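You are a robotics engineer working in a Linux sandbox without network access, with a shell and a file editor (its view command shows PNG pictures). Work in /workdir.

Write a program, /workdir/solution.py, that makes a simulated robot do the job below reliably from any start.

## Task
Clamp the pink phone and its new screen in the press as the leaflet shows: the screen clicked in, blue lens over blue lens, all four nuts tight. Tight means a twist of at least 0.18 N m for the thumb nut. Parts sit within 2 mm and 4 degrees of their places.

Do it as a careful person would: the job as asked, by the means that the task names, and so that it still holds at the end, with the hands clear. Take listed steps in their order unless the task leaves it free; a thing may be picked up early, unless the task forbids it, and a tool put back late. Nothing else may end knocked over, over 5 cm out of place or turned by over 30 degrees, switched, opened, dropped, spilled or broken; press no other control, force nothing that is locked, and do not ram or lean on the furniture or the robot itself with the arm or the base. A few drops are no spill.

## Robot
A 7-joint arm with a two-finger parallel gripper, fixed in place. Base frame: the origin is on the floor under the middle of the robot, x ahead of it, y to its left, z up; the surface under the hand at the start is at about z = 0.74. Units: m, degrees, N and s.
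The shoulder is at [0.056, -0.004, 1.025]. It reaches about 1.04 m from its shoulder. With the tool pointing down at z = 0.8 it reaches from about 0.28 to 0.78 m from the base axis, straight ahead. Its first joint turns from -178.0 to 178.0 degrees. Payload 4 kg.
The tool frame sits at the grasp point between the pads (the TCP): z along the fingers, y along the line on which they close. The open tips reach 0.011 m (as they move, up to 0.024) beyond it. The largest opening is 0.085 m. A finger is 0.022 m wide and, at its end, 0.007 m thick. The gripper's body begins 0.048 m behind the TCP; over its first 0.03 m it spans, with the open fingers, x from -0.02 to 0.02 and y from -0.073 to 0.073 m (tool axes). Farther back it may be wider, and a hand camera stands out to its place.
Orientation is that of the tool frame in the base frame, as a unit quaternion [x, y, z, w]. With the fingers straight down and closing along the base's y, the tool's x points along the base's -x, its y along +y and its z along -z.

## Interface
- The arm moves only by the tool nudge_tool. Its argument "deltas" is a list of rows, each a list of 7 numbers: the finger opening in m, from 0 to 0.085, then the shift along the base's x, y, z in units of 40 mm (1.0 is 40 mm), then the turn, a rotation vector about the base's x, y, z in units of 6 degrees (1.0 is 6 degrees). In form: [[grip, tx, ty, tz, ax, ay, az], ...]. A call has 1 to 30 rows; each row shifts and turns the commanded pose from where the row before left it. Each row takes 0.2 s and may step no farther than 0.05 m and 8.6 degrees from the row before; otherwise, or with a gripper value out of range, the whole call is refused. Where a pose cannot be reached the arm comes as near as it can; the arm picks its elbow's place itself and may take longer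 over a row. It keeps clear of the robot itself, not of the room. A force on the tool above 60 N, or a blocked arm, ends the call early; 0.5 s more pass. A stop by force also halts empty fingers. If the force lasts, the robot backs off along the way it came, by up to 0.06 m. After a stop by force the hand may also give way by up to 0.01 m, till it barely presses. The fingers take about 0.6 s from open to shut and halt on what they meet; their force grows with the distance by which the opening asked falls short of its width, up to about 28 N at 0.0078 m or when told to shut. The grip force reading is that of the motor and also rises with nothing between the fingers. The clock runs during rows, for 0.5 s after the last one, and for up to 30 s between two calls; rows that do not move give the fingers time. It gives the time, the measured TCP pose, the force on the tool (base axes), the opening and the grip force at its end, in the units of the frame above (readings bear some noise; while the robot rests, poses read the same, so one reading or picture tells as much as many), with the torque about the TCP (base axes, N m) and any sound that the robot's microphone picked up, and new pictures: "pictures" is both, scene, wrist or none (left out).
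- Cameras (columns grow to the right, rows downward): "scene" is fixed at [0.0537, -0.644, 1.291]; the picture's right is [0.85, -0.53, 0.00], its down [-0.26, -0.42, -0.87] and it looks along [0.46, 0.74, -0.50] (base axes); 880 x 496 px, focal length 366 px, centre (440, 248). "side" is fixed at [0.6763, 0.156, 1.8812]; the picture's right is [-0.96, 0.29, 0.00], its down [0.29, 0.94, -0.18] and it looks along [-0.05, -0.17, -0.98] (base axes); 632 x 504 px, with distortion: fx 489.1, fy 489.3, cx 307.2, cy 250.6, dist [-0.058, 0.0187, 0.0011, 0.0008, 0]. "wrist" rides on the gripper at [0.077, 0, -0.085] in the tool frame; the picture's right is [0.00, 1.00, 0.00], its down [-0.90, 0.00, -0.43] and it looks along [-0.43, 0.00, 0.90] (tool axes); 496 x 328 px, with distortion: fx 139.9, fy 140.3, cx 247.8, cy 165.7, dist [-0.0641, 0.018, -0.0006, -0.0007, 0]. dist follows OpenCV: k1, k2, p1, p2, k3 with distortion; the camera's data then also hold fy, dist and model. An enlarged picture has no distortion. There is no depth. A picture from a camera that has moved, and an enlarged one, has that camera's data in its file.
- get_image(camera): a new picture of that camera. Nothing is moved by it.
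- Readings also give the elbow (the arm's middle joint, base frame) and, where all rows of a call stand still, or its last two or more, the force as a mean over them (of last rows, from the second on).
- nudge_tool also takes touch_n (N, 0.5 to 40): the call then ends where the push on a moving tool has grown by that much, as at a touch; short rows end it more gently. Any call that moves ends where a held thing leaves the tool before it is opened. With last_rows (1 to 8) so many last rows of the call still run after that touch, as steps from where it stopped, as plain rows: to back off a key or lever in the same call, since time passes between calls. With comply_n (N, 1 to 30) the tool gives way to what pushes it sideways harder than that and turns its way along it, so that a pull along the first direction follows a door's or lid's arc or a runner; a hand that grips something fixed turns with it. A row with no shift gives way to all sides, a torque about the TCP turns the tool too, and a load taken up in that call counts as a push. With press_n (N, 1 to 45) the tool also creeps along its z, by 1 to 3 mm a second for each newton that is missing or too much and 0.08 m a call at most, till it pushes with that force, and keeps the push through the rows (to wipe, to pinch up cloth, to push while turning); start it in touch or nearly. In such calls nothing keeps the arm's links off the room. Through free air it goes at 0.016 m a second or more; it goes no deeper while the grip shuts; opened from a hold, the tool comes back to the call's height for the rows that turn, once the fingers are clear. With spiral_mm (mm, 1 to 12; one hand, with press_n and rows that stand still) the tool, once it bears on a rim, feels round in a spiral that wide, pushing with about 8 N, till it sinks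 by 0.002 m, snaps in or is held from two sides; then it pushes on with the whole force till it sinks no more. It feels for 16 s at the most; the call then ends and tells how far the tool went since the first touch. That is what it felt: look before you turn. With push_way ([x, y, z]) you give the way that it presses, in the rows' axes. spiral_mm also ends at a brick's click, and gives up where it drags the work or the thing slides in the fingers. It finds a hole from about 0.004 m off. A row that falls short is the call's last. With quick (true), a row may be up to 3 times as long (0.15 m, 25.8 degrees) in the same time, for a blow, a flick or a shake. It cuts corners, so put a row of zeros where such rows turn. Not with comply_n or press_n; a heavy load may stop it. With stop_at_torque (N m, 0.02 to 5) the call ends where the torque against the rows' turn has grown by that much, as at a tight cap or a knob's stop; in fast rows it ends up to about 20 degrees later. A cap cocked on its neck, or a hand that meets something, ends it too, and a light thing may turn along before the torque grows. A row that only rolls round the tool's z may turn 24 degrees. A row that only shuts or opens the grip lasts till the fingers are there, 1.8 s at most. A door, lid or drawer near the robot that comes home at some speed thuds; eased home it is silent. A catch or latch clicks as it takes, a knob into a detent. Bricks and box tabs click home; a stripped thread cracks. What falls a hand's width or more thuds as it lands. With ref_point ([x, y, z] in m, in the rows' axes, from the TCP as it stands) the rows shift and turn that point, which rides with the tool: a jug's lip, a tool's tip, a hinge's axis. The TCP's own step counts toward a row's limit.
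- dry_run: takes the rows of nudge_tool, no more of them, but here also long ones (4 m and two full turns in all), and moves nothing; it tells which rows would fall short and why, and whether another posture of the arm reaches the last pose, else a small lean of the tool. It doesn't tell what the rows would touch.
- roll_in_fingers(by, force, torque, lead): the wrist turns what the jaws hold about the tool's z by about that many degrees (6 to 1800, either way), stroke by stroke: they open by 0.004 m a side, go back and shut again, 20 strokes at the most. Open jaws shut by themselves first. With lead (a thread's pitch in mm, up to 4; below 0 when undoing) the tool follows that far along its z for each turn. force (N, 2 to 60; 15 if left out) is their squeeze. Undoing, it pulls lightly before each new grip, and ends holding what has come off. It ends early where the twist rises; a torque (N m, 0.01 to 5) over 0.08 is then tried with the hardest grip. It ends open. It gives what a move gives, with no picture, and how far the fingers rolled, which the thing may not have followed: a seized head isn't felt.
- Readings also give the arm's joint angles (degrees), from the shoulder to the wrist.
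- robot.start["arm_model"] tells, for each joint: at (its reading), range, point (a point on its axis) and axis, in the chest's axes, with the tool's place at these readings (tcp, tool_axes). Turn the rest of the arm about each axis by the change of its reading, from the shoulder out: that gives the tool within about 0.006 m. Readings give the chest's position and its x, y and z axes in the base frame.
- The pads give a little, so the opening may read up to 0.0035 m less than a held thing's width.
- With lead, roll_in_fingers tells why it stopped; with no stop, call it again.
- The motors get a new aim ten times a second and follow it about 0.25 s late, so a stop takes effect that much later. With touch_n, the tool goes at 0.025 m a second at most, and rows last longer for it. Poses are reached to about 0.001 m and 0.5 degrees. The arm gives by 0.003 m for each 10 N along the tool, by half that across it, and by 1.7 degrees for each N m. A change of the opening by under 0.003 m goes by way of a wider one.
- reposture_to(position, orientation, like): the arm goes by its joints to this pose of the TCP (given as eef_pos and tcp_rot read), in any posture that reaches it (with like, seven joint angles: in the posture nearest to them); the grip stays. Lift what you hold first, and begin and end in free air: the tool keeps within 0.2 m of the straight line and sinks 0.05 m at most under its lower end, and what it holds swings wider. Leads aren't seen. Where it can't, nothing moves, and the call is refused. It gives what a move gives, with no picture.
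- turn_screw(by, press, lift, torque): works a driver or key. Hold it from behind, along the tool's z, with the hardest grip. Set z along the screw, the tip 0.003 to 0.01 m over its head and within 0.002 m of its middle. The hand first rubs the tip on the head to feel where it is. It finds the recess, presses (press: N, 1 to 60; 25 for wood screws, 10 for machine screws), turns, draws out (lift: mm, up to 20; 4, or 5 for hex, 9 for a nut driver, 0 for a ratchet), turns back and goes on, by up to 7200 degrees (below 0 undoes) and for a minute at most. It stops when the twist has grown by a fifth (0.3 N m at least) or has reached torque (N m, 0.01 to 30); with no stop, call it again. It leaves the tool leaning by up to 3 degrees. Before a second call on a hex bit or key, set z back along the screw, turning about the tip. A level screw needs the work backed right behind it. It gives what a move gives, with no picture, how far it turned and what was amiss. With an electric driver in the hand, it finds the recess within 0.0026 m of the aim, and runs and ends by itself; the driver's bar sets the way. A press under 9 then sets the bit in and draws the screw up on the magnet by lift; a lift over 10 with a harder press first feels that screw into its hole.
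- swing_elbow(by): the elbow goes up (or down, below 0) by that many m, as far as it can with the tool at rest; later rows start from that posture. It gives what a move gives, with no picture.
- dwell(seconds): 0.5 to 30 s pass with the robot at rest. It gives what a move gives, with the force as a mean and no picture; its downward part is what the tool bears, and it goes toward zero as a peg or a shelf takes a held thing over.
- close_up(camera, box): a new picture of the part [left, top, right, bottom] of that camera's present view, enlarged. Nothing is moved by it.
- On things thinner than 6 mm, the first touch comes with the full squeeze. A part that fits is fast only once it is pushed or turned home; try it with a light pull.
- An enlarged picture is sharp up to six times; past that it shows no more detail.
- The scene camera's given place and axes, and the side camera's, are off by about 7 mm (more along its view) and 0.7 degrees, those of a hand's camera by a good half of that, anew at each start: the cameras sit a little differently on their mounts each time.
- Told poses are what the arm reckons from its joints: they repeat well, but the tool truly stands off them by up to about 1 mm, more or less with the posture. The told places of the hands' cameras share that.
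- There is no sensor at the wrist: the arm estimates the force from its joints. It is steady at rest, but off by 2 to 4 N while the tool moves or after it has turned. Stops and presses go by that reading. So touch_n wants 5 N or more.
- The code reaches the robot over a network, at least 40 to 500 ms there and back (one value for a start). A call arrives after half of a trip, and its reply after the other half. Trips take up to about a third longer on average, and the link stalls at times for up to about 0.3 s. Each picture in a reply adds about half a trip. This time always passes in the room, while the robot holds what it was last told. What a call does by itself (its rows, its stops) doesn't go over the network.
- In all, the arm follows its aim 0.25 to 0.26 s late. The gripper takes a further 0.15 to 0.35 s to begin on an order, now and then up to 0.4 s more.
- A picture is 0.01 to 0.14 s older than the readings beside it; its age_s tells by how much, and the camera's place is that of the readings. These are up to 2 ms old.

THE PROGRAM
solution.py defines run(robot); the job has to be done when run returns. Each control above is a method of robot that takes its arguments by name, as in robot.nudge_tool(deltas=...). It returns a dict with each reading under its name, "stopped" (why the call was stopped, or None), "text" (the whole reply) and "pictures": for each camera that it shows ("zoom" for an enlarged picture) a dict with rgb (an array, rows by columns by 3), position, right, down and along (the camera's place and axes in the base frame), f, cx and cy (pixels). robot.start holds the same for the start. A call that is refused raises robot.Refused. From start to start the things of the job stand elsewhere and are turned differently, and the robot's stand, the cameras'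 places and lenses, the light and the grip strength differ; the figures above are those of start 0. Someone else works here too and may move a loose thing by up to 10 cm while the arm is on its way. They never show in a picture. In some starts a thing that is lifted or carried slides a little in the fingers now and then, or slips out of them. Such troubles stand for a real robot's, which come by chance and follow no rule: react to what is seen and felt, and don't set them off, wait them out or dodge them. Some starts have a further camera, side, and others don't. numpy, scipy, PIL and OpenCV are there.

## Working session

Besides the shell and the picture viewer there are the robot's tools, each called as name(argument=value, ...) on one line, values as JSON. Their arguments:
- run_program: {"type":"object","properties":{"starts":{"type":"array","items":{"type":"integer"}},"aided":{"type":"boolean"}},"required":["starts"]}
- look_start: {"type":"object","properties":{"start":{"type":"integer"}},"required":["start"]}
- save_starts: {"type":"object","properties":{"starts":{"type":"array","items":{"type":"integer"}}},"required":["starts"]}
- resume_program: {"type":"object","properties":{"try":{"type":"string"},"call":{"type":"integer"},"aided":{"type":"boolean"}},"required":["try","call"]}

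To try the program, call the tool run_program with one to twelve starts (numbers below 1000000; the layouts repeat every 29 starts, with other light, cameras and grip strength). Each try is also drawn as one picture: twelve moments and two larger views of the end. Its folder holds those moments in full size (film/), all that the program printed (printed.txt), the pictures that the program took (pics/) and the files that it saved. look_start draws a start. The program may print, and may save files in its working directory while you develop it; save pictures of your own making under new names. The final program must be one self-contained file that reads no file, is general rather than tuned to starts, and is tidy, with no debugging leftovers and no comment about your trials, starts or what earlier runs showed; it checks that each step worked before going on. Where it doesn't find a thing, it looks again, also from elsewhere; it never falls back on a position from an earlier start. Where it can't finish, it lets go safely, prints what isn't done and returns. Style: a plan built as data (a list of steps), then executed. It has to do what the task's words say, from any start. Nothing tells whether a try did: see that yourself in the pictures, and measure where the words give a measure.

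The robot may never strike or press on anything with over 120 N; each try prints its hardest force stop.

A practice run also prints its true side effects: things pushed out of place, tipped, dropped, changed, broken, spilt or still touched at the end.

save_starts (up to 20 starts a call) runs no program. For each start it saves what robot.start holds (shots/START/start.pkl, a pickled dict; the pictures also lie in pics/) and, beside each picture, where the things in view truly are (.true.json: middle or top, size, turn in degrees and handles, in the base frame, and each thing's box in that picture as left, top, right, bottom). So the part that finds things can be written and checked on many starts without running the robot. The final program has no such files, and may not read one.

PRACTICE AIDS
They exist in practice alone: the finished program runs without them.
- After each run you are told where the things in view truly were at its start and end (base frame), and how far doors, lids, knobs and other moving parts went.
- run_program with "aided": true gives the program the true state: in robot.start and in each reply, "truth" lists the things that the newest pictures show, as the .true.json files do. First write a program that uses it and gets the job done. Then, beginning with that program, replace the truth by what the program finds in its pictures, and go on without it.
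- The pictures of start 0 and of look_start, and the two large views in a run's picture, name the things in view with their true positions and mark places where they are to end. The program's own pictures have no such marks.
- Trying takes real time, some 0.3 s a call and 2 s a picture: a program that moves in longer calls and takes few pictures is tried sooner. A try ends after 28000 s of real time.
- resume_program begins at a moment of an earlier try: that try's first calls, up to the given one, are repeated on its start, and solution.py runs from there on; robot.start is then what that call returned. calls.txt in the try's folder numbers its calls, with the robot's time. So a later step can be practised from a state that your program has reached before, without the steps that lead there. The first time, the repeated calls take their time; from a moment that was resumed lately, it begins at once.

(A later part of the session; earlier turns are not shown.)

```bash
cd /workdir; for s in 4 1; do echo "#### $s"; awk '/^== 14/{f=1} f' runs/021_start$s/trace.txt | head -60 | cut -c1-330; done
```

```text
#### 4
== 14 run down nut 1
557 nudge delta=1 t=775.4 p=[0.6884,0.2565,0.8586] F=[0.9,-0.2,-1.8] w=0.0391 j=[19,62,-12,39,11,80,4]  
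558 nudge delta=4 t=776.8 p=[0.6874,0.1839,0.8473] F=[-1.0,0.5,-1.5] w=0.0391 j=[12,58,-12,50,11,73,8]  
559 nudge delta=1 t=777.6 p=[0.6874,0.1839,0.8473] F=[-1.1,0.6,-1.4] w=0.0391 j=[12,58,-12,50,11,73,8]  
560 nudge delta=1 t=778.4 p=[0.6873,0.1838,0.8473] F=[-1.0,0.4,-1.2] w=0.0391 j=[12,58,-12,50,11,73,8]  
561 nudge delta=7 touch=10 t=780.3 p=[0.6876,0.1839,0.8277] F=[0.4,-0.6,0.3] w=0.0391 j=[12,59,-12,51,11,71,8]  
562 nudge delta=1 touch=10 t=781.1 p=[0.6876,0.1839,0.8278] F=[0.0,-0.1,-0.2] w=0.0391 j=[12,59,-12,51,11,71,8]  
563 roll_ by=720 lead=1.0 torqu=0.06 t=832.4 p=[0.6872,0.1841,0.8262] F=[-0.1,-0.5,-0.4] w=0.0372 j=[26,60,28,52,-26,74,-153]  {'fingers rolled': 720.0,'strokes': 5}
564 nudge delta=4 t=834.2 p=[0.6874,0.1842,0.8559] F=[-1.1,-0.3,0.4] w=0.0391 j=[26,59,29,49,-25,77,-154]  
 > feel_top [[687.7 184.  808.5] -90.0] 0.0080
565 nudge delta=3 t=835.8 p=[0.6874,0.1842,0.8559] F=[-0.9,-0.2,0.4] w=0.0 j=[26,59,29,49,-25,77,-154]  
566 nudge delta=3 touch=10 t=837.0 p=[0.6879,0.1838,0.8445] F=[2.1,0.1,-0.4] w=0.0 j=[27,59,29,51,-25,75,-154]  
567 nudge delta=25 touch=6 t=840.2 p=[0.6874,0.1839,0.8355] F=[-2.6,-0.2,0.4] w=0.0 j=[27,60,29,52,-26,74,-154] row 13: TOUCH 
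568 nudge delta=16 touch=6 t=842.0 p=[0.6873,0.1839,0.8355] F=[-0.3,0.1,0.8] w=0.0 j=[27,60,29,52,-26,74,-154] row 6: TOUCH 
569 nudge delta=4 t=843.4 p=[0.6878,0.1839,0.8655] F=[0.2,-0.8,-0.3] w=0.0 j=[26,58,29,49,-25,78,-154]  
 < feel_top 0.0032
570 nudge delta=1 t=845.0 p=[0.6878,0.184,0.8655] F=[0.9,-1.1,-0.6] w=0.0389 j=[26,58,29,49,-25,78,-154]  
571 nudge delta=25 t=850.5 p=[0.688,0.1843,0.8446] F=[4.0,-0.1,1.2] w=0.0389 j=[14,58,-7,50,6,72,10]  
572 nudge delta=1 t=851.3 p=[0.6879,0.1843,0.8444] F=[4.1,-0.1,1.2] w=0.0389 j=[14,58,-7,50,6,72,10]  
573 nudge delta=1 t=852.1 p=[0.6879,0.1843,0.8445] F=[3.9,0.0,0.9] w=0.0389 j=[14,58,-7,50,6,72,10]  
574 nudge delta=7 touch=10 t=854.1 p=[0.6873,0.1838,0.8234] F=[-2.3,1.0,0.2] w=0.0389 j=[14,59,-7,52,7,70,10]  
575 nudge delta=1 touch=10 t=854.9 p=[0.6877,0.1837,0.8244] F=[0.1,-0.2,-0.2] w=0.0389 j=[14,59,-7,52,7,70,10]  
576 roll_ by=720 lead=1.0 torqu=0.06 t=907.8 p=[0.6871,0.1842,0.8209] F=[0.5,-2.1,-0.5] w=0.0367 j=[28,60,31,54,-28,71,-152]  {'fingers rolled': 720.0,'strokes': 5}
577 nudge delta=4 t=909.6 p=[0.6874,0.1849,0.8506] F=[-1.2,-2.9,-0.3] w=0.0391 j=[28,58,31,53,-27,74,-152]  
 > feel_top [[687.7 184.  808.5] -90.0] 0.0080
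578 nudge delta=3 t=911.2 p=[0.6873,0.1849,0.8505] F=[-1.1,-3.3,-0.6] w=0.0 j=[28,58,31,53,-27,74,-152]  
579 nudge delta=2 touch=10 t=912.2 p=[0.6881,0.1839,0.8442] F=[1.0,1.4,0.5] w=0.0 j=[28,60,31,51,-27,76,-153]  
580 nudge delta=25 touch=6 t=916.1 p=[0.6874,0.1836,0.8335] F=[0.2,0.6,-0.7] w=0.0 j=[28,60,31,52,-27,74,-153] row 17: TOUCH 
581 nudge delta=14 touch=6 t=917.9 p=[0.6874,0.1835,0.8335] F=[-0.3,0.1,-0.3] w=0.0 j=[28,60,31,52,-27,74,-153] row 6: TOUCH 
582 nudge delta=4 t=919.3 p=[0.6873,0.1838,0.8633] F=[-0.7,0.9,-1.3] w=0.0 j=[27,58,31,50,-27,78,-153]  
 < feel_top 0.0012
583 nudge delta=1 t=920.5 p=[0.6874,0.1838,0.8632] F=[-0.9,0.9,-0.9] w=0.0389 j=[27,59,31,49,-27,78,-153]  
584 nudge delta=25 t=926.1 p=[0.6873,0.1834,0.8428] F=[1.4,-0.1,1.3] w=0.0389 j=[14,58,-5,51,5,71,11]  
585 nudge delta=1 t=926.8 p=[0.6872,0.1836,0.8428] F=[1.5,0.0,1.1] w=0.0389 j=[14,58,-5,51,5,71,11]  
586 nudge delta=1 t=927.6 p=[0.6873,0.1835,0.8429] F=[1.3,0.1,1.1] w=0.0389 j=[14,58,-5,51,5,71,11]  
587 nudge delta=7 touch=10 t=929.6 p=[0.6876,0.1839,0.8221] F=[-0.2,0.7,-0.3] w=0.0389 j=[14,59,-5,52,5,69,11]  
588 nudge delta=1 touch=10 t=930.4 p=[0.6876,0.1835,0.822] F=[-0.9,-0.7,-0.4] w=0.0389 j=[14,59,-5,52,5,70,12]  
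589 roll_ by=720 lead=1.0 torqu=0.06 t=983.0 p=[0.687,0.1843,0.8207] F=[-3.8,-1.1,0.3] w=0.0364 j=[28,61,31,52,-28,73,-153]  {'fingers rolled': 720.0,'strokes': 5}
590 nudge delta=4 t=984.3 p=[0.6869,0.1843,0.8507] F=[-2.2,-1.0,-1.9] w=0.0391 j=[28,59,32,51,-27,76,-153]  
 > feel_top [[687.7 184.  808.5] -90.0] 0.0080
591 nudge delta=3 t=985.9 p=[0.6869,0.1844,0.8507] F=[-2.0,-1.3,-2.0] w=0.0 j=[28,59,32,51,-27,76,-153]  
592 nudge delta=2 touch=10 t=986.9 p=[0.6874,0.1838,0.8439] F=[-0.5,1.6,0.4] w=0.0 j=[28,59,32,52,-28,75,-153]  
593 nudge delta=25 touch=6 t=991.1 p=[0.6876,0.184,0.8315] F=[1.5,-2.1,1.2] w=0.0 j=[28,60,31,52,-28,74,-152] row 18: TOUCH 
594 nudge delta=12 touch=6 t=992.9 p=[0.6875,0.1839,0.8314] F=[-1.2,-0.1,0.5] w=0.0 j=[28,60,31,52,-28,74,-152] row 6: TOUCH 
595 nudge delta=4 t=994.5 p=[0.6878,0.1841,0.8616] F=[-1.1,0.4,1.1] w=0.0 j=[28,58,32,50,-27,77,-153]  
 < feel_top -0.0009
596 nudge delta=1 t=995.7 p=[0.6877,0.1842,0.8615] F=[-0.9,0.0,1.2] w=0.0389 j=[28,58,32,50,-27,77,-153]  
597 nudge delta=25 t=1001.2 p=[0.6874,0.1838,0.84] F=[0.1,2.1,1.7] w=0.0389 j=[14,58,-5,51,5,72,11]  
598 nudge delta=1 t=1002.0 p=[0.6874,0.1839,0.8401] F=[-0.1,1.9,1.6] w=0.0389 j=[14,58,-5,51,5,72,11]  
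599 nudge delta=1 t=1002.8 p=[0.6874,0.1839,0.8401] F=[-0.1,2.1,1.3] w=0.0389 j=[14,58,-5,51,5,72,11]  
600 nudge delta=7 touch=10 t=1004.8 p=[0.6874,0.1838,0.8204] F=[-1.4,-0.5,0.5] w=0.0389 j=[14,59,-5,52,5,69,11]  
601 nudge delta=1 touch=10 t=1005.5 p=[0.6876,0.1839,0.8209] F=[0.5,-0.2,-0.2] w=0.0389 j=[14,59,-5,52,5,69,11]  
602 roll_ by=720 lead=1.0 torqu=0.06 t=1019.5 p=[0.6868,0.1846,0.8209] F=[2.0,-0.7,0.5] w=0.024 j=[22,59,16,52,-15,70,-79] it has come off its thread and is still held {'fingers rolled': 102.0,'strokes': 3}
603 nudge delta=4 t=1020.9 p=[0.6866,0.1846,0.8513] F=[1.8,-0.2,-2.7] w=0.0391 j=[22,57,16,51,-14,74,-80]  {'heard': 'pop'}
 > feel_top [[687.7 184.  808.5] -90.0] 0.0080
604 nudge delta=3 t=1022.7 p=[0.6866,0.1847,0.8513] F=[1.0,-0.6,-2.7] w=0.0 j=[22,57,16,51,-14,74,-80]  
605 nudge delta=2 touch=10 t=1023.6 p=[0.6879,0.1841,0.8439] F=[0.9,1.1,2.0] w=0.0 j=[22,58,16,51,-14,73,-79]  
606 nudge delta=25 touch=6 t=1027.9 p=[0.6879,0.1838,0.8313] F=[-1.7,-0.2,0.6] w=0.0 j=[22,59,16,52,-14,71,-79] row 18: TOUCH 
607 nudge delta=12 touch=6 t=1029.6 p=[0.6879,0.1837,0.8313] F=[-0.7,0.0,-0.3] w=0.0 j=[22,59,16,52,-14,71,-79] row 6: TOUCH 
608 nudge delta=4 t=1031.0 p=[0.6877,0.184,0.8611] F=[1.0,-3.3,-4.4] w=0.0 j=[22,57,16,50,-14,75,-80]  
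#### 1
== 14 run down nut 1
591 nudge delta=1 t=944.3 p=[0.6871,0.2053,0.858] F=[0.3,1.1,0.7] w=0.0396 j=[20,58,5,47,-4,75,14]  
592 nudge delta=6 t=946.2 p=[0.6869,0.1336,0.8546] F=[0.3,0.3,-1.0] w=0.0396 j=[16,55,11,55,-9,71,-7]  
593 nudge delta=1 t=947.2 p=[0.6868,0.1334,0.8472] F=[0.2,1.5,-1.1] w=0.0396 j=[16,55,11,55,-9,70,-7]  
594 nudge delta=1 t=948.1 p=[0.6867,0.1333,0.8471] F=[0.6,1.2,-1.3] w=0.0396 j=[16,55,11,55,-9,70,-7]  
595 nudge delta=7 touch=10 t=950.3 p=[0.6871,0.1333,0.8261] F=[0.3,-2.5,1.2] w=0.0396 j=[16,57,10,56,-9,68,-6]  
596 nudge delta=1 touch=10 t=951.3 p=[0.6871,0.1333,0.8263] F=[-0.3,0.9,0.0] w=0.0396 j=[16,57,11,56,-10,68,-7]  
597 roll_ by=720 lead=1.0 torqu=0.06 t=1011.8 p=[0.6872,0.1341,0.8255] F=[0.8,0.8,0.9] w=0.0373 j=[27,60,37,57,-33,72,-166]  {'fingers rolled': 711.0,'strokes': 6}
598 nudge delta=4 t=1013.9 p=[0.6875,0.1339,0.8547] F=[2.8,-1.0,-0.3] w=0.0391 j=[27,58,38,55,-32,76,-166]  
 > feel_top [[687.1 133.3 808. ] -89.9] 0.0080
599 nudge delta=3 t=1015.8 p=[0.6874,0.1339,0.8546] F=[2.2,-0.5,0.1] w=0.0 j=[27,58,38,55,-32,76,-166]  
600 nudge delta=3 touch=10 t=1017.2 p=[0.6869,0.1335,0.8438] F=[-1.2,1.2,-0.9] w=0.0 j=[26,58,37,56,-32,74,-166]  
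601 nudge delta=25 touch=6 t=1020.5 p=[0.687,0.1334,0.835] F=[-0.2,-0.3,3.2] w=0.0 j=[26,59,37,57,-33,73,-165] row 13: TOUCH 
602 nudge delta=16 touch=6 t=1022.5 p=[0.687,0.1333,0.8351] F=[-0.6,-0.3,1.0] w=0.0 j=[26,59,37,57,-33,73,-165] row 6: TOUCH 
603 nudge delta=4 t=1024.0 p=[0.6869,0.1328,0.8651] F=[0.5,-0.5,-0.4] w=0.0 j=[26,57,38,55,-32,76,-166]  
 < feel_top 0.0033
604 nudge delta=1 t=1025.5 p=[0.6868,0.133,0.8647] F=[-0.1,-0.5,-0.5] w=0.0389 j=[26,57,37,55,-32,76,-166]  
605 nudge delta=26 t=1027.7 p=[0.6868,0.134,0.8624] F=[0.1,-1.6,-0.4] w=0.0389 j=[37,76,92,56,-80,100,-175]  {'out of reach,approached as far as the arm can': 'row 4 (row 4: joint 7 at its end (1 is at the shoulder); short by 0.0 m and 3.0 degrees)'}
!! run down nut 1: the arm stopped short (out of reach)
 > recover
606 nudge delta=1 t=1028.7 p=[0.6869,0.1338,0.8628] F=[0.2,-1.5,-0.5] w=0.0389 j=[37,76,92,56,-80,100,-175]  
 > let_go
607 nudge delta=3 t=1030.4 p=[0.6869,0.1335,0.8614] F=[0.7,-0.9,-0.7] w=0.0499 j=[37,76,92,56,-80,100,-175]  
608 nudge delta=4 t=1031.8 p=[0.6855,0.1345,0.8797] F=[0.5,-1.1,-1.0] w=0.0499 j=[37,77,99,54,-84,105,-176]  {'out of reach,approached as far as the arm can': 'row 3 (row 3: joint 7 at its end (1 is at the shoulder); short by 0.009 m and 0.0 degrees)'}
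609 nudge delta=1 t=1033.2 p=[0.6856,0.1345,0.8797] F=[0.6,-0.3,-0.5] w=0.0849 j=[37,77,99,54,-84,105,-176]  
610 nudge delta=20 t=1034.7 p=[0.6467,0.0421,0.907] F=[0.4,-2.0,-1.0] w=0.0849 j=[33,83,119,70,-94,117,-175]  {'out of reach,approached as far as the arm can': 'row 4 (row 4: joint 6,7 at its end (1 is at the shoulder); short by 0.023 m and 5.0 degrees)'}
!! run down nut 1: the arm stopped short (out of reach)
 > recover
611 nudge delta=1 t=1035.7 p=[0.6467,0.0421,0.9068] F=[-0.4,-1.6,-1.0] w=0.0849 j=[33,83,119,70,-94,117,-176]  
 > let_go
612 nudge delta=3 t=1037.0 p=[0.6467,0.0422,0.9068] F=[0.1,-1.4,-1.5] w=0.0849 j=[33,83,119,70,-94,117,-175]  
613 nudge delta=4 t=1038.8 p=[0.6441,0.0407,0.9414] F=[0.3,-1.6,-1.1] w=0.0849 j=[33,79,117,68,-90,118,-175]  
614 nudge delta=1 t=1039.9 p=[0.6441,0.0407,0.9409] F=[0.4,-2.2,-1.1] w=0.0849 j=[33,79,117,68,-90,118,-175]  
615 nudge delta=15 t=1040.8 p=[0.6441,0.0407,0.941] F=[1.1,-2.5,-1.5] w=0.0849 j=[33,79,117,68,-90,118,-175]  {'out of reach,approached as far as the arm can': 'row 1 (row 1: joint 6,7 at its end (1 is at the shoulder); short by 0.015 m and 4.0 degrees)'}
!! run down nut 1: the arm stopped short (out of reach)
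 > recover
616 nudge delta=1 t=1041.8 p=[0.6441,0.0407,0.941] F=[1.1,-2.1,-1.3] w=0.0849 j=[33,79,117,68,-90,118,-175]  
 > let_go
617 nudge delta=3 t=1043.2 p=[0.6441,0.0407,0.941] F=[1.0,-1.9,-1.3] w=0.0849 j=[33,79,117,68,-90,118,-175]  
618 nudge delta=4 t=1044.7 p=[0.6424,0.0392,0.967] F=[1.0,-1.0,0.0] w=0.0849 j=[33,75,116,65,-87,118,-175]  {'out of reach,approached as far as the arm can': 'row 4 (row 4: joint 6,7 at its end (1 is at the shoulder); short by 0.01 m and 1.0 degrees)'}
619 nudge delta=1 t=1045.7 p=[0.6426,0.0393,0.9668] F=[-0.2,-0.4,-0.3] w=0.0849 j=[33,75,116,65,-87,118,-175]  
620 nudge delta=19 t=1047.4 p=[0.6031,-0.0601,0.9744] F=[0.9,-2.2,-2.3] w=0.0849 j=[27,75,119,76,-82,118,-175]  {'out of reach,approached as far as the arm can': 'row 4 (row 4: joint 6,7 at its end (1 is at the shoulder); short by 0.023 m and 5.0 degrees)'}
!! run down nut 1: the arm stopped short (out of reach)
 > recover
621 nudge delta=1 t=1048.4 p=[0.6032,-0.0598,0.9742] F=[0.6,-1.4,-2.2] w=0.0849 j=[27,75,119,76,-82,118,-175]  
 > let_go
622 nudge delta=3 t=1049.7 p=[0.6033,-0.0598,0.9743] F=[0.5,-1.0,-2.5] w=0.0849 j=[27,75,119,76,-82,118,-175]  
623 nudge delta=4 t=1051.1 p=[0.6018,-0.0605,0.9911] F=[0.9,-1.1,-1.6] w=0.0849 j=[27,73,119,74,-81,118,-176]  {'out of reach,approached as far as the arm can': 'row 3 (row 3: joint 6,7 at its end (1 is at the shoulder); short by 0.01 m and 0.0 degrees)'}
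624 nudge delta=1 t=1052.0 p=[0.6017,-0.0606,0.9912] F=[1.0,-0.7,-1.5] w=0.0849 j=[27,73,119,74,-81,118,-176]  
625 nudge delta=13 t=1053.2 p=[0.5901,-0.0749,0.9963] F=[1.1,-1.5,-0.6] w=0.0849 j=[27,73,120,77,-80,118,-175]  {'out of reach,approached as far as the arm can': 'row 2 (row 2: joint 6,7 at its end (1 is at the shoulder); short by 0.033 m and 7.0 degrees)'}
!! run down nut 1: the arm stopped short (out of reach)
 > recover
626 nudge delta=1 t=1054.2 p=[0.5903,-0.0748,0.9961] F=[1.6,-2.1,-0.1] w=0.0849 j=[27,73,120,77,-80,118,-175]  
 > let_go
627 nudge delta=3 t=1055.5 p=[0.5903,-0.0747,0.9961] F=[1.9,-1.8,0.2] w=0.0849 j=[27,73,120,77,-80,118,-175]  
628 nudge delta=4 t=1056.9 p=[0.5886,-0.0752,1.012] F=[1.4,-2.3,-0.2] w=0.0849 j=[27,70,119,75,-78,118,-176]  {'out of reach,approached as far as the arm can': 'row 3 (row 3: joint 6,7 at its end (1 is at the shoulder); short by 0.01 m and 0.0 degrees)'}
629 nudge delta=1 t=1057.9 p=[0.5887,-0.0751,1.0118] F=[1.1,-2.0,0.1] w=0.0849 j=[27,70,119,75,-78,118,-176]  
630 nudge delta=13 t=1059.0 p=[0.58,-0.0932,1.0137] F=[1.0,-0.3,-0.3] w=0.0849 j=[26,70,119,77,-77,117,-176]  {'out of reach,approached as far as the arm can': 'row 2 (row 2: joint 6,7 at its end (1 is at the shoulder); short by 0.035 m and 8.0 degrees)'}
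!! run down nut 1: the arm stopped short (out of reach)
631 close_up [415, 290, 505, 342]
```

```bash
cd /workdir; for s in 0 4 5; do echo "#### $s"; awk '/^== 14/{f=1} f' runs/021_start$s/trace.txt | grep "roll_\|< feel_top\|heard" | head -24 | cut -c1-260; done; cat runs/021_start4/printed.txt | tail -20
```

```text
#### 0
737 roll_ by=720 lead=1.0 torqu=0.06 t=1152.8 p=[0.6873,-0.0659,0.8252] F=[-2.1,-4.3,-2.5] w=0.0373 j=[10,58,39,62,-35,70,-155]  {'fingers rolled': 720.0,'strokes': 5}
 < feel_top 0.0033
750 roll_ by=720 lead=1.0 torqu=0.06 t=1226.3 p=[0.6869,-0.066,0.8225] F=[-0.3,-3.3,-0.6] w=0.0373 j=[10,59,38,61,-34,70,-154]  {'fingers rolled': 720.0,'strokes': 5}
 < feel_top 0.0013
763 roll_ by=720 lead=1.0 torqu=0.06 t=1303.2 p=[0.6869,-0.0659,0.8214] F=[-0.1,-1.9,0.7] w=0.0365 j=[10,59,38,61,-34,70,-154]  {'fingers rolled': 720.0,'strokes': 5}
 < feel_top -0.0009
776 roll_ by=720 lead=1.0 torqu=0.06 t=1332.9 p=[0.6872,-0.0659,0.8194] F=[-1.1,0.7,-0.6] w=0.024 j=[6,57,28,60,-25,68,-105] it has come off its thread and is still held {'heard': 'pop','fingers rolled': 125.0,'strokes': 2}
777 nudge delta=4 t=1334.3 p=[0.687,-0.0656,0.8498] F=[0.1,-0.3,-1.2] w=0.0392 j=[6,55,28,59,-24,71,-105]  {'heard': 'snap'}
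780 nudge delta=25 touch=6 t=1341.3 p=[0.6871,-0.0652,0.8307] F=[-2.3,-1.5,-1.2] w=0.0 j=[6,56,28,60,-24,69,-105] row 18: TOUCH {'heard': 'pop'}
781 nudge delta=12 touch=6 t=1343.1 p=[0.687,-0.0652,0.8307] F=[0.4,2.0,1.3] w=0.0 j=[6,56,28,60,-24,69,-105] row 6: TOUCH {'heard': 'snap'}
782 nudge delta=4 t=1344.5 p=[0.687,-0.0652,0.8604] F=[2.1,1.3,-1.8] w=0.0 j=[6,54,28,58,-24,73,-106]  {'heard': 'pop'}
 < feel_top -0.0009
789 roll_ by=720 lead=1.0 torqu=0.06 t=1359.2 p=[0.6872,-0.0662,0.8202] F=[0.9,0.0,-2.0] w=0.0251 j=[-4,55,4,60,-4,64,-8] it has come off its thread and is still held {'fingers rolled': 17.0,'strokes': 1}
790 nudge delta=4 t=1360.7 p=[0.6868,-0.0664,0.8504] F=[0.1,1.1,-2.1] w=0.0392 j=[-4,53,4,59,-4,68,-8]  {'heard': 'snap'}
793 nudge delta=25 touch=6 t=1367.5 p=[0.6872,-0.0649,0.8304] F=[-0.6,0.6,1.1] w=0.0 j=[-4,55,4,59,-4,66,-8] row 17: TOUCH {'heard': 'pop'}
 < feel_top -0.0012
802 roll_ by=720 lead=1.0 torqu=0.06 t=1381.2 p=[0.6876,-0.0659,0.8198] F=[-4.0,-0.1,0.5] w=0.024 j=[-6,56,1,60,0,65,5] it has come off its thread and is still held {'fingers rolled': 1.0,'strokes': 1}
 < feel_top -0.0012
815 roll_ by=720 lead=1.0 torqu=0.06 t=1402.8 p=[0.6871,-0.0658,0.8196] F=[-1.8,-0.5,-2.6] w=0.024 j=[-6,55,1,60,0,65,5] it has come off its thread and is still held {'fingers rolled': 1.0,'strokes': 1}
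 < feel_top -0.0012
828 roll_ by=720 lead=1.0 torqu=0.06 t=1424.3 p=[0.6865,-0.066,0.8177] F=[0.0,0.2,0.9] w=0.024 j=[-6,56,1,60,0,65,5] it has come off its thread and is still held {'fingers rolled': 1.0,'strokes': 1}
 < feel_top -0.0012
841 roll_ by=720 lead=1.0 torqu=0.06 t=1445.7 p=[0.6872,-0.0658,0.8198] F=[0.1,0.2,1.1] w=0.024 j=[-6,55,1,61,0,64,5] it has come off its thread and is still held {'fingers rolled': 1.0,'strokes': 1}
 < feel_top -0.0013
#### 4
563 roll_ by=720 lead=1.0 torqu=0.06 t=832.4 p=[0.6872,0.1841,0.8262] F=[-0.1,-0.5,-0.4] w=0.0372 j=[26,60,28,52,-26,74,-153]  {'fingers rolled': 720.0,'strokes': 5}
 < feel_top 0.0032
576 roll_ by=720 lead=1.0 torqu=0.06 t=907.8 p=[0.6871,0.1842,0.8209] F=[0.5,-2.1,-0.5] w=0.0367 j=[28,60,31,54,-28,71,-152]  {'fingers rolled': 720.0,'strokes': 5}
 < feel_top 0.0012
589 roll_ by=720 lead=1.0 torqu=0.06 t=983.0 p=[0.687,0.1843,0.8207] F=[-3.8,-1.1,0.3] w=0.0364 j=[28,61,31,52,-28,73,-153]  {'fingers rolled': 720.0,'strokes': 5}
 < feel_top -0.0009
602 roll_ by=720 lead=1.0 torqu=0.06 t=1019.5 p=[0.6868,0.1846,0.8209] F=[2.0,-0.7,0.5] w=0.024 j=[22,59,16,52,-15,70,-79] it has come off its thread and is still held {'fingers rolled': 102.0,'strokes': 3}
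603 nudge delta=4 t=1020.9 p=[0.6866,0.1846,0.8513] F=[1.8,-0.2,-2.7] w=0.0391 j=[22,57,16,51,-14,74,-80]  {'heard': 'pop'}
 < feel_top -0.0010
615 roll_ by=720 lead=1.0 torqu=0.06 t=1044.7 p=[0.6874,0.184,0.8196] F=[-0.2,-0.3,-0.7] w=0.0252 j=[16,59,-1,52,1,69,-4] it has come off its thread and is still held {'fingers rolled': 17.0,'strokes': 1}
 < feel_top -0.0011
628 roll_ by=720 lead=1.0 torqu=0.06 t=1066.4 p=[0.688,0.1846,0.8205] F=[-1.5,-0.3,0.1] w=0.026 j=[15,59,-4,51,4,70,10] it has come off its thread and is still held {'heard': 'snap','fingers rolled': 1.0,'strokes': 1}
629 nudge delta=4 t=1067.8 p=[0.6875,0.1846,0.8512] F=[-2.4,-1.4,-1.9] w=0.0389 j=[15,58,-4,49,4,73,11]  {'heard': 'pop'}
 < feel_top -0.0011
641 roll_ by=720 lead=1.0 torqu=0.06 t=1087.5 p=[0.6878,0.1845,0.8204] F=[-0.5,0.5,-0.5] w=0.0256 j=[15,59,-4,52,3,69,11] it has come off its thread and is still held {'fingers rolled': 1.0,'strokes': 1}
 < feel_top -0.0012
654 roll_ by=720 lead=1.0 torqu=0.06 t=1108.5 p=[0.6871,0.1841,0.8206] F=[0.7,0.7,0.3] w=0.0256 j=[15,59,-4,52,4,69,11] it has come off its thread and is still held {'fingers rolled': 2.0,'strokes': 1}
 < feel_top -0.0013
667 roll_ by=720 lead=1.0 torqu=0.06 t=1129.9 p=[0.6874,0.184,0.82] F=[1.6,0.5,-0.1] w=0.0256 j=[15,59,-4,52,4,69,10] it has come off its thread and is still held {'fingers rolled': 1.0,'strokes': 1}
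 < feel_top -0.0011
680 roll_ by=720 lead=1.0 torqu=0.06 t=1151.8 p=[0.687,0.1842,0.8195] F=[1.1,1.6,-0.4] w=0.0256 j=[16,59,-2,52,2,69,2] it has come off its thread and is still held {'fingers rolled': 11.0,'strokes': 1}
 < feel_top -0.0014
715 roll_ by=720 lead=1.0 torqu=0.06 t=1203.1 p=[0.6879,0.1843,0.8204] F=[0.6,1.9,-2.1] w=0.024 j=[16,59,1,52,-1,69,3] it has come off its thread and is still held {'fingers rolled': 11.0,'strokes': 1}
 < feel_top -0.0013
#### 5
518 roll_ by=720 lead=1.0 torqu=0.06 t=993.0 p=[0.6875,0.0838,0.8268] F=[-0.8,1.8,-0.3] w=0.0372 j=[8,55,3,59,-3,66,-5]  {'fingers rolled': 720.0,'strokes': 7}
 < feel_top 0.0031
531 roll_ by=720 lead=1.0 torqu=0.06 t=1078.8 p=[0.6873,0.0844,0.8224] F=[0.5,1.4,-1.1] w=0.0372 j=[8,56,0,59,0,66,-8]  {'fingers rolled': 720.0,'strokes': 6}
 < feel_top 0.0010
546 roll_ by=720 lead=1.0 torqu=0.06 t=1162.4 p=[0.6868,0.0839,0.8207] F=[-0.1,0.2,1.1] w=0.0365 j=[7,56,-1,58,0,66,-7]  {'fingers rolled': 720.0,'strokes': 6}
 < feel_top -0.0008
559 roll_ by=720 lead=1.0 torqu=0.06 t=1194.5 p=[0.6877,0.0843,0.8198] F=[3.2,3.7,0.7] w=0.0239 j=[21,58,31,60,-28,69,-136] it has come off its thread and is still held {'heard': 'pop','fingers rolled': 144.0,'strokes': 2}
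 < feel_top -0.0014
572 roll_ by=720 lead=1.0 torqu=0.06 t=1225.6 p=[0.6868,0.084,0.8188] F=[-0.3,-0.2,1.4] w=0.0243 j=[9,56,4,60,-4,65,-22] it has come off its thread and is still held {'fingers rolled': 17.0,'strokes': 1}
 < feel_top -0.0012
585 roll_ by=720 lead=1.0 torqu=0.06 t=1252.5 p=[0.6867,0.0841,0.8195] F=[-0.8,0.5,0.4] w=0.026 j=[8,56,1,59,-1,65,-9] it has come off its thread and is still held {'fingers rolled': 1.0,'strokes': 1}
 < feel_top -0.0012
598 roll_ by=720 lead=1.0 torqu=0.06 t=1278.6 p=[0.6873,0.0842,0.8198] F=[0.3,0.4,-0.1] w=0.026 j=[8,56,0,59,-1,65,-8] it has come off its thread and is still held {'fingers rolled': 1.0,'strokes': 1}
602 nudge delta=25 touch=6 t=1288.4 p=[0.6869,0.0831,0.831] F=[-0.3,0.1,-0.2] w=0.0 j=[8,55,1,59,-1,66,-8] row 19: TOUCH {'heard': 'snap'}
603 nudge delta=11 touch=6 t=1290.5 p=[0.687,0.0832,0.831] F=[0.0,0.5,-0.1] w=0.0 j=[8,55,1,59,-1,66,-8] row 5: TOUCH {'heard': 'pop'}
 < feel_top -0.0013
611 roll_ by=720 lead=1.0 torqu=0.06 t=1305.1 p=[0.6867,0.084,0.8192] F=[0.6,1.2,-1.3] w=0.026 j=[8,56,1,59,-1,65,-9] it has come off its thread and is still held {'fingers rolled': 1.0,'strokes': 1}
615 nudge delta=25 touch=6 t=1314.9 p=[0.6873,0.0841,0.831] F=[0.5,-0.9,1.3] w=0.0 j=[8,55,1,58,-1,67,-9] row 19: TOUCH {'heard': 'snap'}
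616 nudge delta=11 touch=6 t=1316.9 p=[0.6873,0.0841,0.831] F=[-0.2,0.0,0.2] w=0.0 j=[8,55,1,58,-1,67,-9] row 5: TOUCH {'heard': 'pop'}
 < feel_top -0.0013
624 roll_ by=720 lead=1.0 torqu=0.06 t=1331.5 p=[0.6879,0.0839,0.8204] F=[0.1,1.4,0.1] w=0.026 j=[8,56,1,59,-1,65,-8] it has come off its thread and is still held {'fingers rolled': 1.0,'strokes': 1}
 < feel_top -0.0013
637 roll_ by=720 lead=1.0 torqu=0.06 t=1358.3 p=[0.6866,0.0841,0.82] F=[1.4,0.7,0.4] w=0.026 j=[8,56,1,59,-1,65,-8] it has come off its thread and is still held {'fingers rolled': 1.0,'strokes': 1}
642 nudge delta=11 touch=6 t=1369.9 p=[0.6868,0.0842,0.8309] F=[0.1,0.2,0.2] w=0.0 j=[8,55,1,58,-1,67,-8] row 5: TOUCH {'heard': 'snap'}
@312 lay on the plate: the pressure plate does not lie in the fingers as expected
@686 run down nut 1: the nut does not come tight
@838 run down nut 1: the nut does not come tight
@991 run down nut 1: the nut does not come tight
@1143 run down nut 1: the nut does not come tight
@1296 run down nut 1: the nut does not come tight
@1449 run down nut 1: the nut does not come tight
FAILED at 14
real 3543s cpu 54s
```

View /workdir/runs/021_start4/film.png

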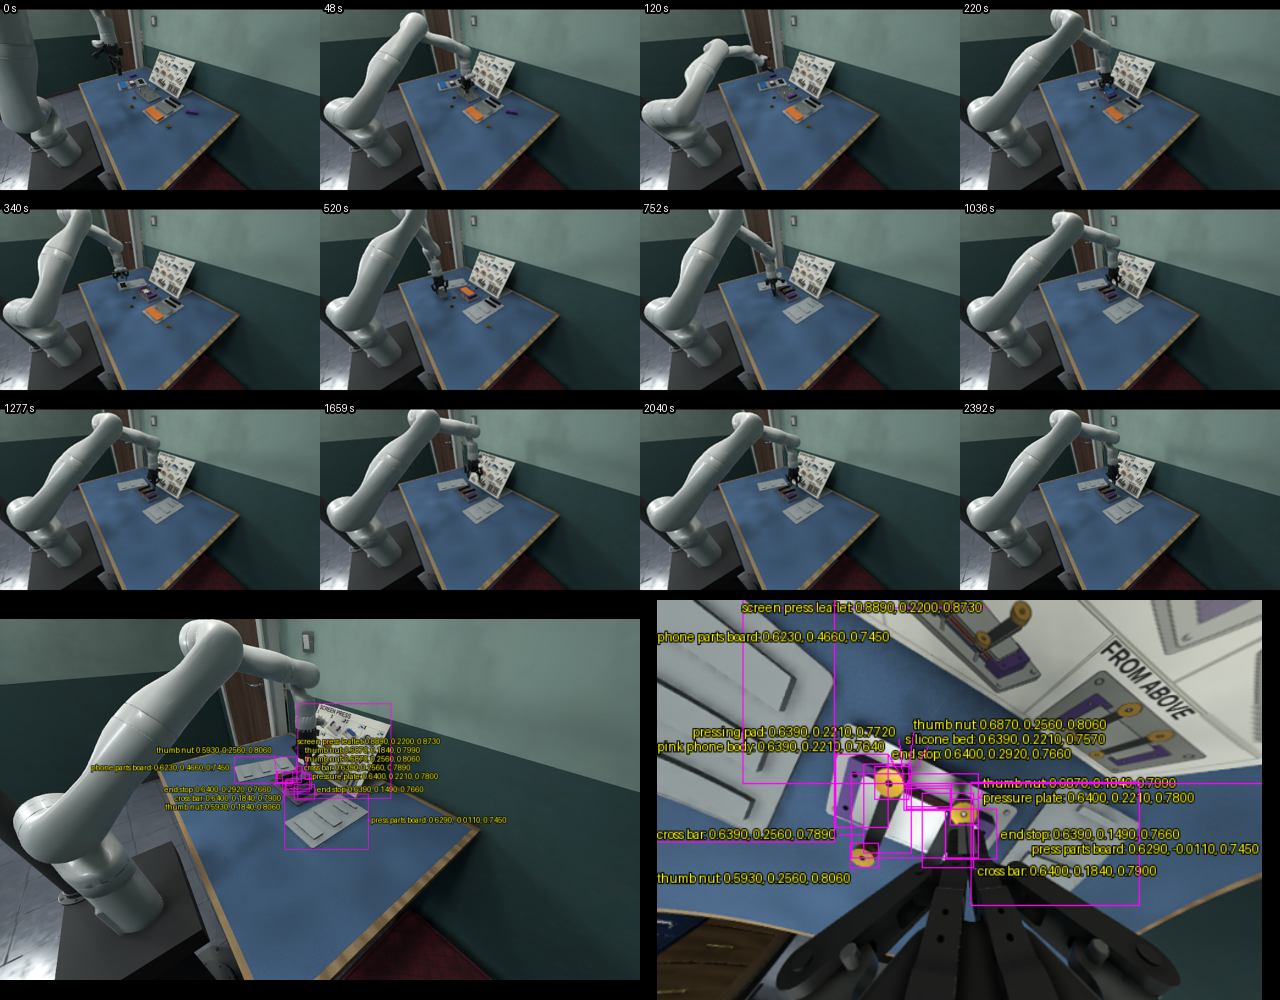

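```bash
cd /workdir; grep -n "roll_\|heard" runs/018_start0/trace.txt runs/019_start0/trace.txt | cut -c1-330; tail -30 runs/018_start0/printed.txt | cut -c1-400; sed -n 770,792p runs/021_start0/calls.txt | cut -c1-300
```

```text
runs/018_start0/trace.txt:143:126 roll_in_fingers {'by': 720, 'lead': 1.0, 'torque': 0.08} t=273.4 p=[0.5929, -0.0664, 0.8236] F=[-3.5, -1.4, 0.2] w=0.0373 j=[16, 50, 44, 84, -39, 63, -140]  {'mean force': [-2.06, -1.31, -1.05], 'fingers rolled': 720.0, 'strokes': 5}
runs/018_start0/trace.txt:145:128 roll_in_fingers {'by': 1800, 'lead': 1.0, 'torque': 0.08} t=334.7 p=[0.5936, -0.0668, 0.8203] F=[-1.7, -0.4, -1.1] w=0.0373 j=[18, 52, 49, 85, -44, 64, -166]  {'mean force': [-2.34, -0.68, -0.35], 'fingers rolled': 750.0, 'strokes': 5}
runs/018_start0/trace.txt:147:130 roll_in_fingers {'by': 1800, 'lead': 1.0, 'torque': 0.08} t=401.1 p=[0.5925, -0.0673, 0.8183] F=[-0.9, -0.4, -1.5] w=0.0367 j=[5, 46, 24, 86, -24, 54, -77] the twist at the wrist rose to the torque asked for {'mean force': [-0.54, -1.13, -1.88], 'fingers rolled': 656.0, 'strokes': 6}
runs/018_start0/trace.txt:149:132 roll_in_fingers {'by': 720, 'lead': 1.0, 'torque': 0.25} t=414.4 p=[0.5923, -0.067, 0.8183] F=[-3.1, -0.6, 0.8] w=0.0381 j=[9, 47, 32, 86, -31, 56, -102] the twist at the wrist rose to the torque asked for {'mean force': [-2.5, -1.33, -0.05], 'fingers rolled': 12.0, 'strokes': 2}
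== 0 survey the table done; state_1 at call 38
stop at [-0.2   0.4  -0.12] [-0.17 -0.    0.07]
placed [ 0.17  0.18 -0.17] [0.35 0.14 0.28]
== 1 set the first end stop done; state_2 at call 69
Traceback (most recent call last):
  File "/workdir/dev/main.py", line 1102, in bring
    self.travel(shifted(bench.press @ place @ inverse(self.in_hand), UP * over))
    ~~~~~~~~~~~^^^^^^^^^^^^^^^^^^^^^^^^^^^^^^^^^^^^^^^^^^^^^^^^^^^^^^^^^^^^^^^^^
  File "/workdir/dev/main.py", line 960, in travel
    self.expect(arm.line(ups[0]) or arm.follow(path) or arm.line(target) or arm.rest(1))
    ~~~~~~~~~~~^^^^^^^^^^^^^^^^^^^^^^^^^^^^^^^^^^^^^^^^^^^^^^^^^^^^^^^^^^^^^^^^^^^^^^^^^
  File "/workdir/dev/main.py", line 965, in expect
    raise Trouble(f"the arm stopped: {stopped}")
main.Trouble: the arm stopped: stopped in row 1: the held thing left the tool; the commanded pose is now the measured one
cpu 4.244620879999999 in hand [ 1.1  0.3 12.4]
over at call 120
stop at [ 0.26 -0.9   6.52] [ 0.16 -0.28  0.01]
stop at [ 0.26 -0.9   6.52] [ 0.16 -0.28  0.01]
0.0065226277406954525 ["stopped in row 5: the force on the tool changed by as much as was asked; the commanded pose now lies on the row's line, as far along as the tool got"]
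[ 1.1 -1.2  5.5] ['the tool went since the first touch: [0.0008, -0.0002, -0.001]'] [-1.3, 3.3, 7.1]
call 125
126 [ 1.1 -1.2  3.5] [  -1.9    3.1 -177.1] 273.4 0.0373 -139.9 [0.36, -0.68, -0.32] ['fingers rolled: 720.0', 'strokes: 5']
128 [ 1.8 -1.6  0.2] [  1.   -2.8 152.8] 334.7 0.0373 -166.2 [0.02, -0.43, -0.37] ['fingers rolled: 750.0', 'strokes: 5']
130 [ 0.7 -2.1 -1.8] [   1.7    2.2 -104.5] 401.1 0.0367 -77.1 [0.11, -0.24, -0.22] ['fingers rolled: 656.0', 'strokes: 6', 'stopped: the twist at the wrist rose to the torque asked for']
132 [ 0.5 -1.8 -1.8] [   1.6    2.9 -134.6] 414.4 0.0381 -102.3 [0.06, -0.51, -0.35] ['fingers rolled: 12.0', 'strokes: 2', 'stopped: the twist at the wrist rose to the torque asked for']
{'stopped': 'the twist at the wrist rose to the torque asked for', 'time_s': 414.4, 'eef_pos': [0.5923, -0.067, 0.8183], 'tcp_rot': [-0.388, 0.921, 0.017, 0.014], 'contact_force': [-3.1, -0.6, 0.8], 'mean force': [-2.5, -1.33, -0.05], 'torque': [0.06, -0.51, -0.35], 'grip_width': 0.0381, 'gripper_force': 0.1, 'joint angles': [9.3, 46.7, 31.5, 86.3, -30.7, 55.6, -102.3], 'elbow': [0.366, 0.044, 1.3
770 1315.4 s nudge_tool
771 1321.0 s nudge_tool
772 1321.8 s nudge_tool
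773 1322.7 s nudge_tool
774 1324.7 s nudge_tool
775 1325.5 s nudge_tool
776 1332.9 s roll_in_fingers
777 1334.3 s nudge_tool
778 1336.0 s nudge_tool
779 1337.0 s nudge_tool
780 1341.3 s nudge_tool
781 1343.1 s nudge_tool
782 1344.5 s nudge_tool
783 1346.0 s nudge_tool
784 1350.2 s nudge_tool
785 1351.0 s nudge_tool
786 1351.9 s nudge_tool
787 1353.9 s nudge_tool
788 1354.8 s nudge_tool
789 1359.2 s roll_in_fingers
790 1360.7 s nudge_tool
791 1362.3 s nudge_tool
792 1363.3 s nudge_tool
```

```bash
cd /workdir; ls start0/pics pics | head -30; ls runs/021_start0/pics | tail -5; ls runs/021_start0/film; grep -c heard runs/021_start?/trace.txt; grep heard runs/021_start4/trace.txt | head -20 | cut -c1-220
```

```text
pics:
a.png
b.png
m_scene.png
m_side.png
m_wrist.png

start0/pics:
000_scene.json
000_scene.png
000_side.json
000_side.png
000_wrist.json
000_wrist.png
933_zoom.png
936_zoom.json
936_zoom.png
939_zoom.json
939_zoom.png
00_0s.png
01_49s.png
02_133s.png
03_239s.png
04_413s.png
05_630s.png
06_912s.png
07_1153s.png
08_1446s.png
09_1876s.png
10_2310s.png
11_2746s.png
runs/021_start0/trace.txt:20
runs/021_start1/trace.txt:1
runs/021_start4/trace.txt:28
runs/021_start5/trace.txt:36
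256 nudge delta=13 touch=6 t=377.4 p=[0.6421,0.2201,0.7932] F=[1.1,0.2,3.2] w=0.0248 j=[6,61,-34,62,32,65,51] row 12: TOUCH {'heard': 'snap'}
603 nudge delta=4 t=1020.9 p=[0.6866,0.1846,0.8513] F=[1.8,-0.2,-2.7] w=0.0391 j=[22,57,16,51,-14,74,-80]  {'heard': 'pop'}
628 roll_ by=720 lead=1.0 torqu=0.06 t=1066.4 p=[0.688,0.1846,0.8205] F=[-1.5,-0.3,0.1] w=0.026 j=[15,59,-4,51,4,70,10] it has come off its thread and is still held {'heard': 'snap','fingers rolled': 1.0,'strokes': 1}
629 nudge delta=4 t=1067.8 p=[0.6875,0.1846,0.8512] F=[-2.4,-1.4,-1.9] w=0.0389 j=[15,58,-4,49,4,73,11]  {'heard': 'pop'}
729 nudge delta=4 t=1226.3 p=[0.6879,0.1841,0.8501] F=[1.6,-1.2,-4.7] w=0.0391 j=[17,57,1,50,-1,73,3]  {'heard': 'snap'}
732 nudge delta=25 touch=6 t=1232.7 p=[0.6871,0.1842,0.831] F=[-1.9,2.6,2.8] w=0.0 j=[17,58,1,51,-1,71,3] row 16: TOUCH {'heard': 'pop'}
760 nudge delta=4 t=1278.5 p=[0.6874,0.184,0.8611] F=[0.5,0.1,1.9] w=0.0 j=[16,57,0,49,-1,74,3]  {'heard': 'snap'}
761 nudge delta=1 t=1279.8 p=[0.6874,0.1841,0.8611] F=[0.6,0.2,1.7] w=0.0389 j=[16,57,0,49,-1,74,3]  {'heard': 'pop'}
771 nudge delta=25 touch=6 t=1296.9 p=[0.6875,0.1841,0.8309] F=[-1.4,1.3,-0.3] w=0.0 j=[16,58,-2,51,1,71,12] row 18: TOUCH {'heard': 'snap'}
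772 nudge delta=11 touch=6 t=1298.6 p=[0.6875,0.1841,0.8309] F=[-0.2,-0.5,-0.1] w=0.0 j=[16,58,-2,51,1,71,12] row 6: TOUCH {'heard': 'pop'}
799 nudge delta=4 t=1345.4 p=[0.6879,0.1848,0.861] F=[2.2,0.6,-3.6] w=0.0 j=[16,57,0,49,0,74,3]  {'heard': 'snap'}
800 nudge delta=1 t=1346.6 p=[0.6879,0.1848,0.861] F=[2.3,0.7,-3.4] w=0.0389 j=[16,57,0,49,0,74,3]  {'heard': 'pop'}
807 nudge delta=4 t=1357.4 p=[0.6875,0.1843,0.8502] F=[-1.1,0.5,-0.6] w=0.04 j=[16,57,0,50,0,73,3]  {'heard': 'snap'}
808 nudge delta=3 t=1359.0 p=[0.6875,0.1843,0.8502] F=[-1.6,0.8,-0.8] w=0.0 j=[16,57,0,50,0,73,3]  {'heard': 'pop'}
811 nudge delta=11 touch=6 t=1366.2 p=[0.6883,0.184,0.8309] F=[-1.0,-0.3,1.1] w=0.0 j=[16,58,0,51,0,70,3] row 5: TOUCH {'heard': 'snap'}
812 nudge delta=4 t=1367.6 p=[0.688,0.184,0.8617] F=[-1.2,-0.3,0.0] w=0.0 j=[16,57,0,49,0,74,3]  {'heard': 'pop'}
825 nudge delta=4 t=1389.0 p=[0.6883,0.1847,0.8614] F=[-0.7,2.7,0.6] w=0.0 j=[16,57,-2,49,2,74,12]  {'heard': 'snap'}
826 nudge delta=1 t=1390.7 p=[0.6883,0.1847,0.8612] F=[-0.7,2.9,1.3] w=0.0389 j=[16,57,-2,49,2,74,12]  {'heard': 'pop'}
900 nudge delta=4 t=1503.5 p=[0.6876,0.1839,0.8611] F=[-1.3,0.6,0.2] w=0.0 j=[16,57,-1,49,1,74,12]  {'heard': 'snap'}
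901 nudge delta=1 t=1504.9 p=[0.6877,0.1837,0.8603] F=[-0.8,0.7,1.0] w=0.0389 j=[16,57,-1,49,1,74,12]  {'heard': 'pop'}
```

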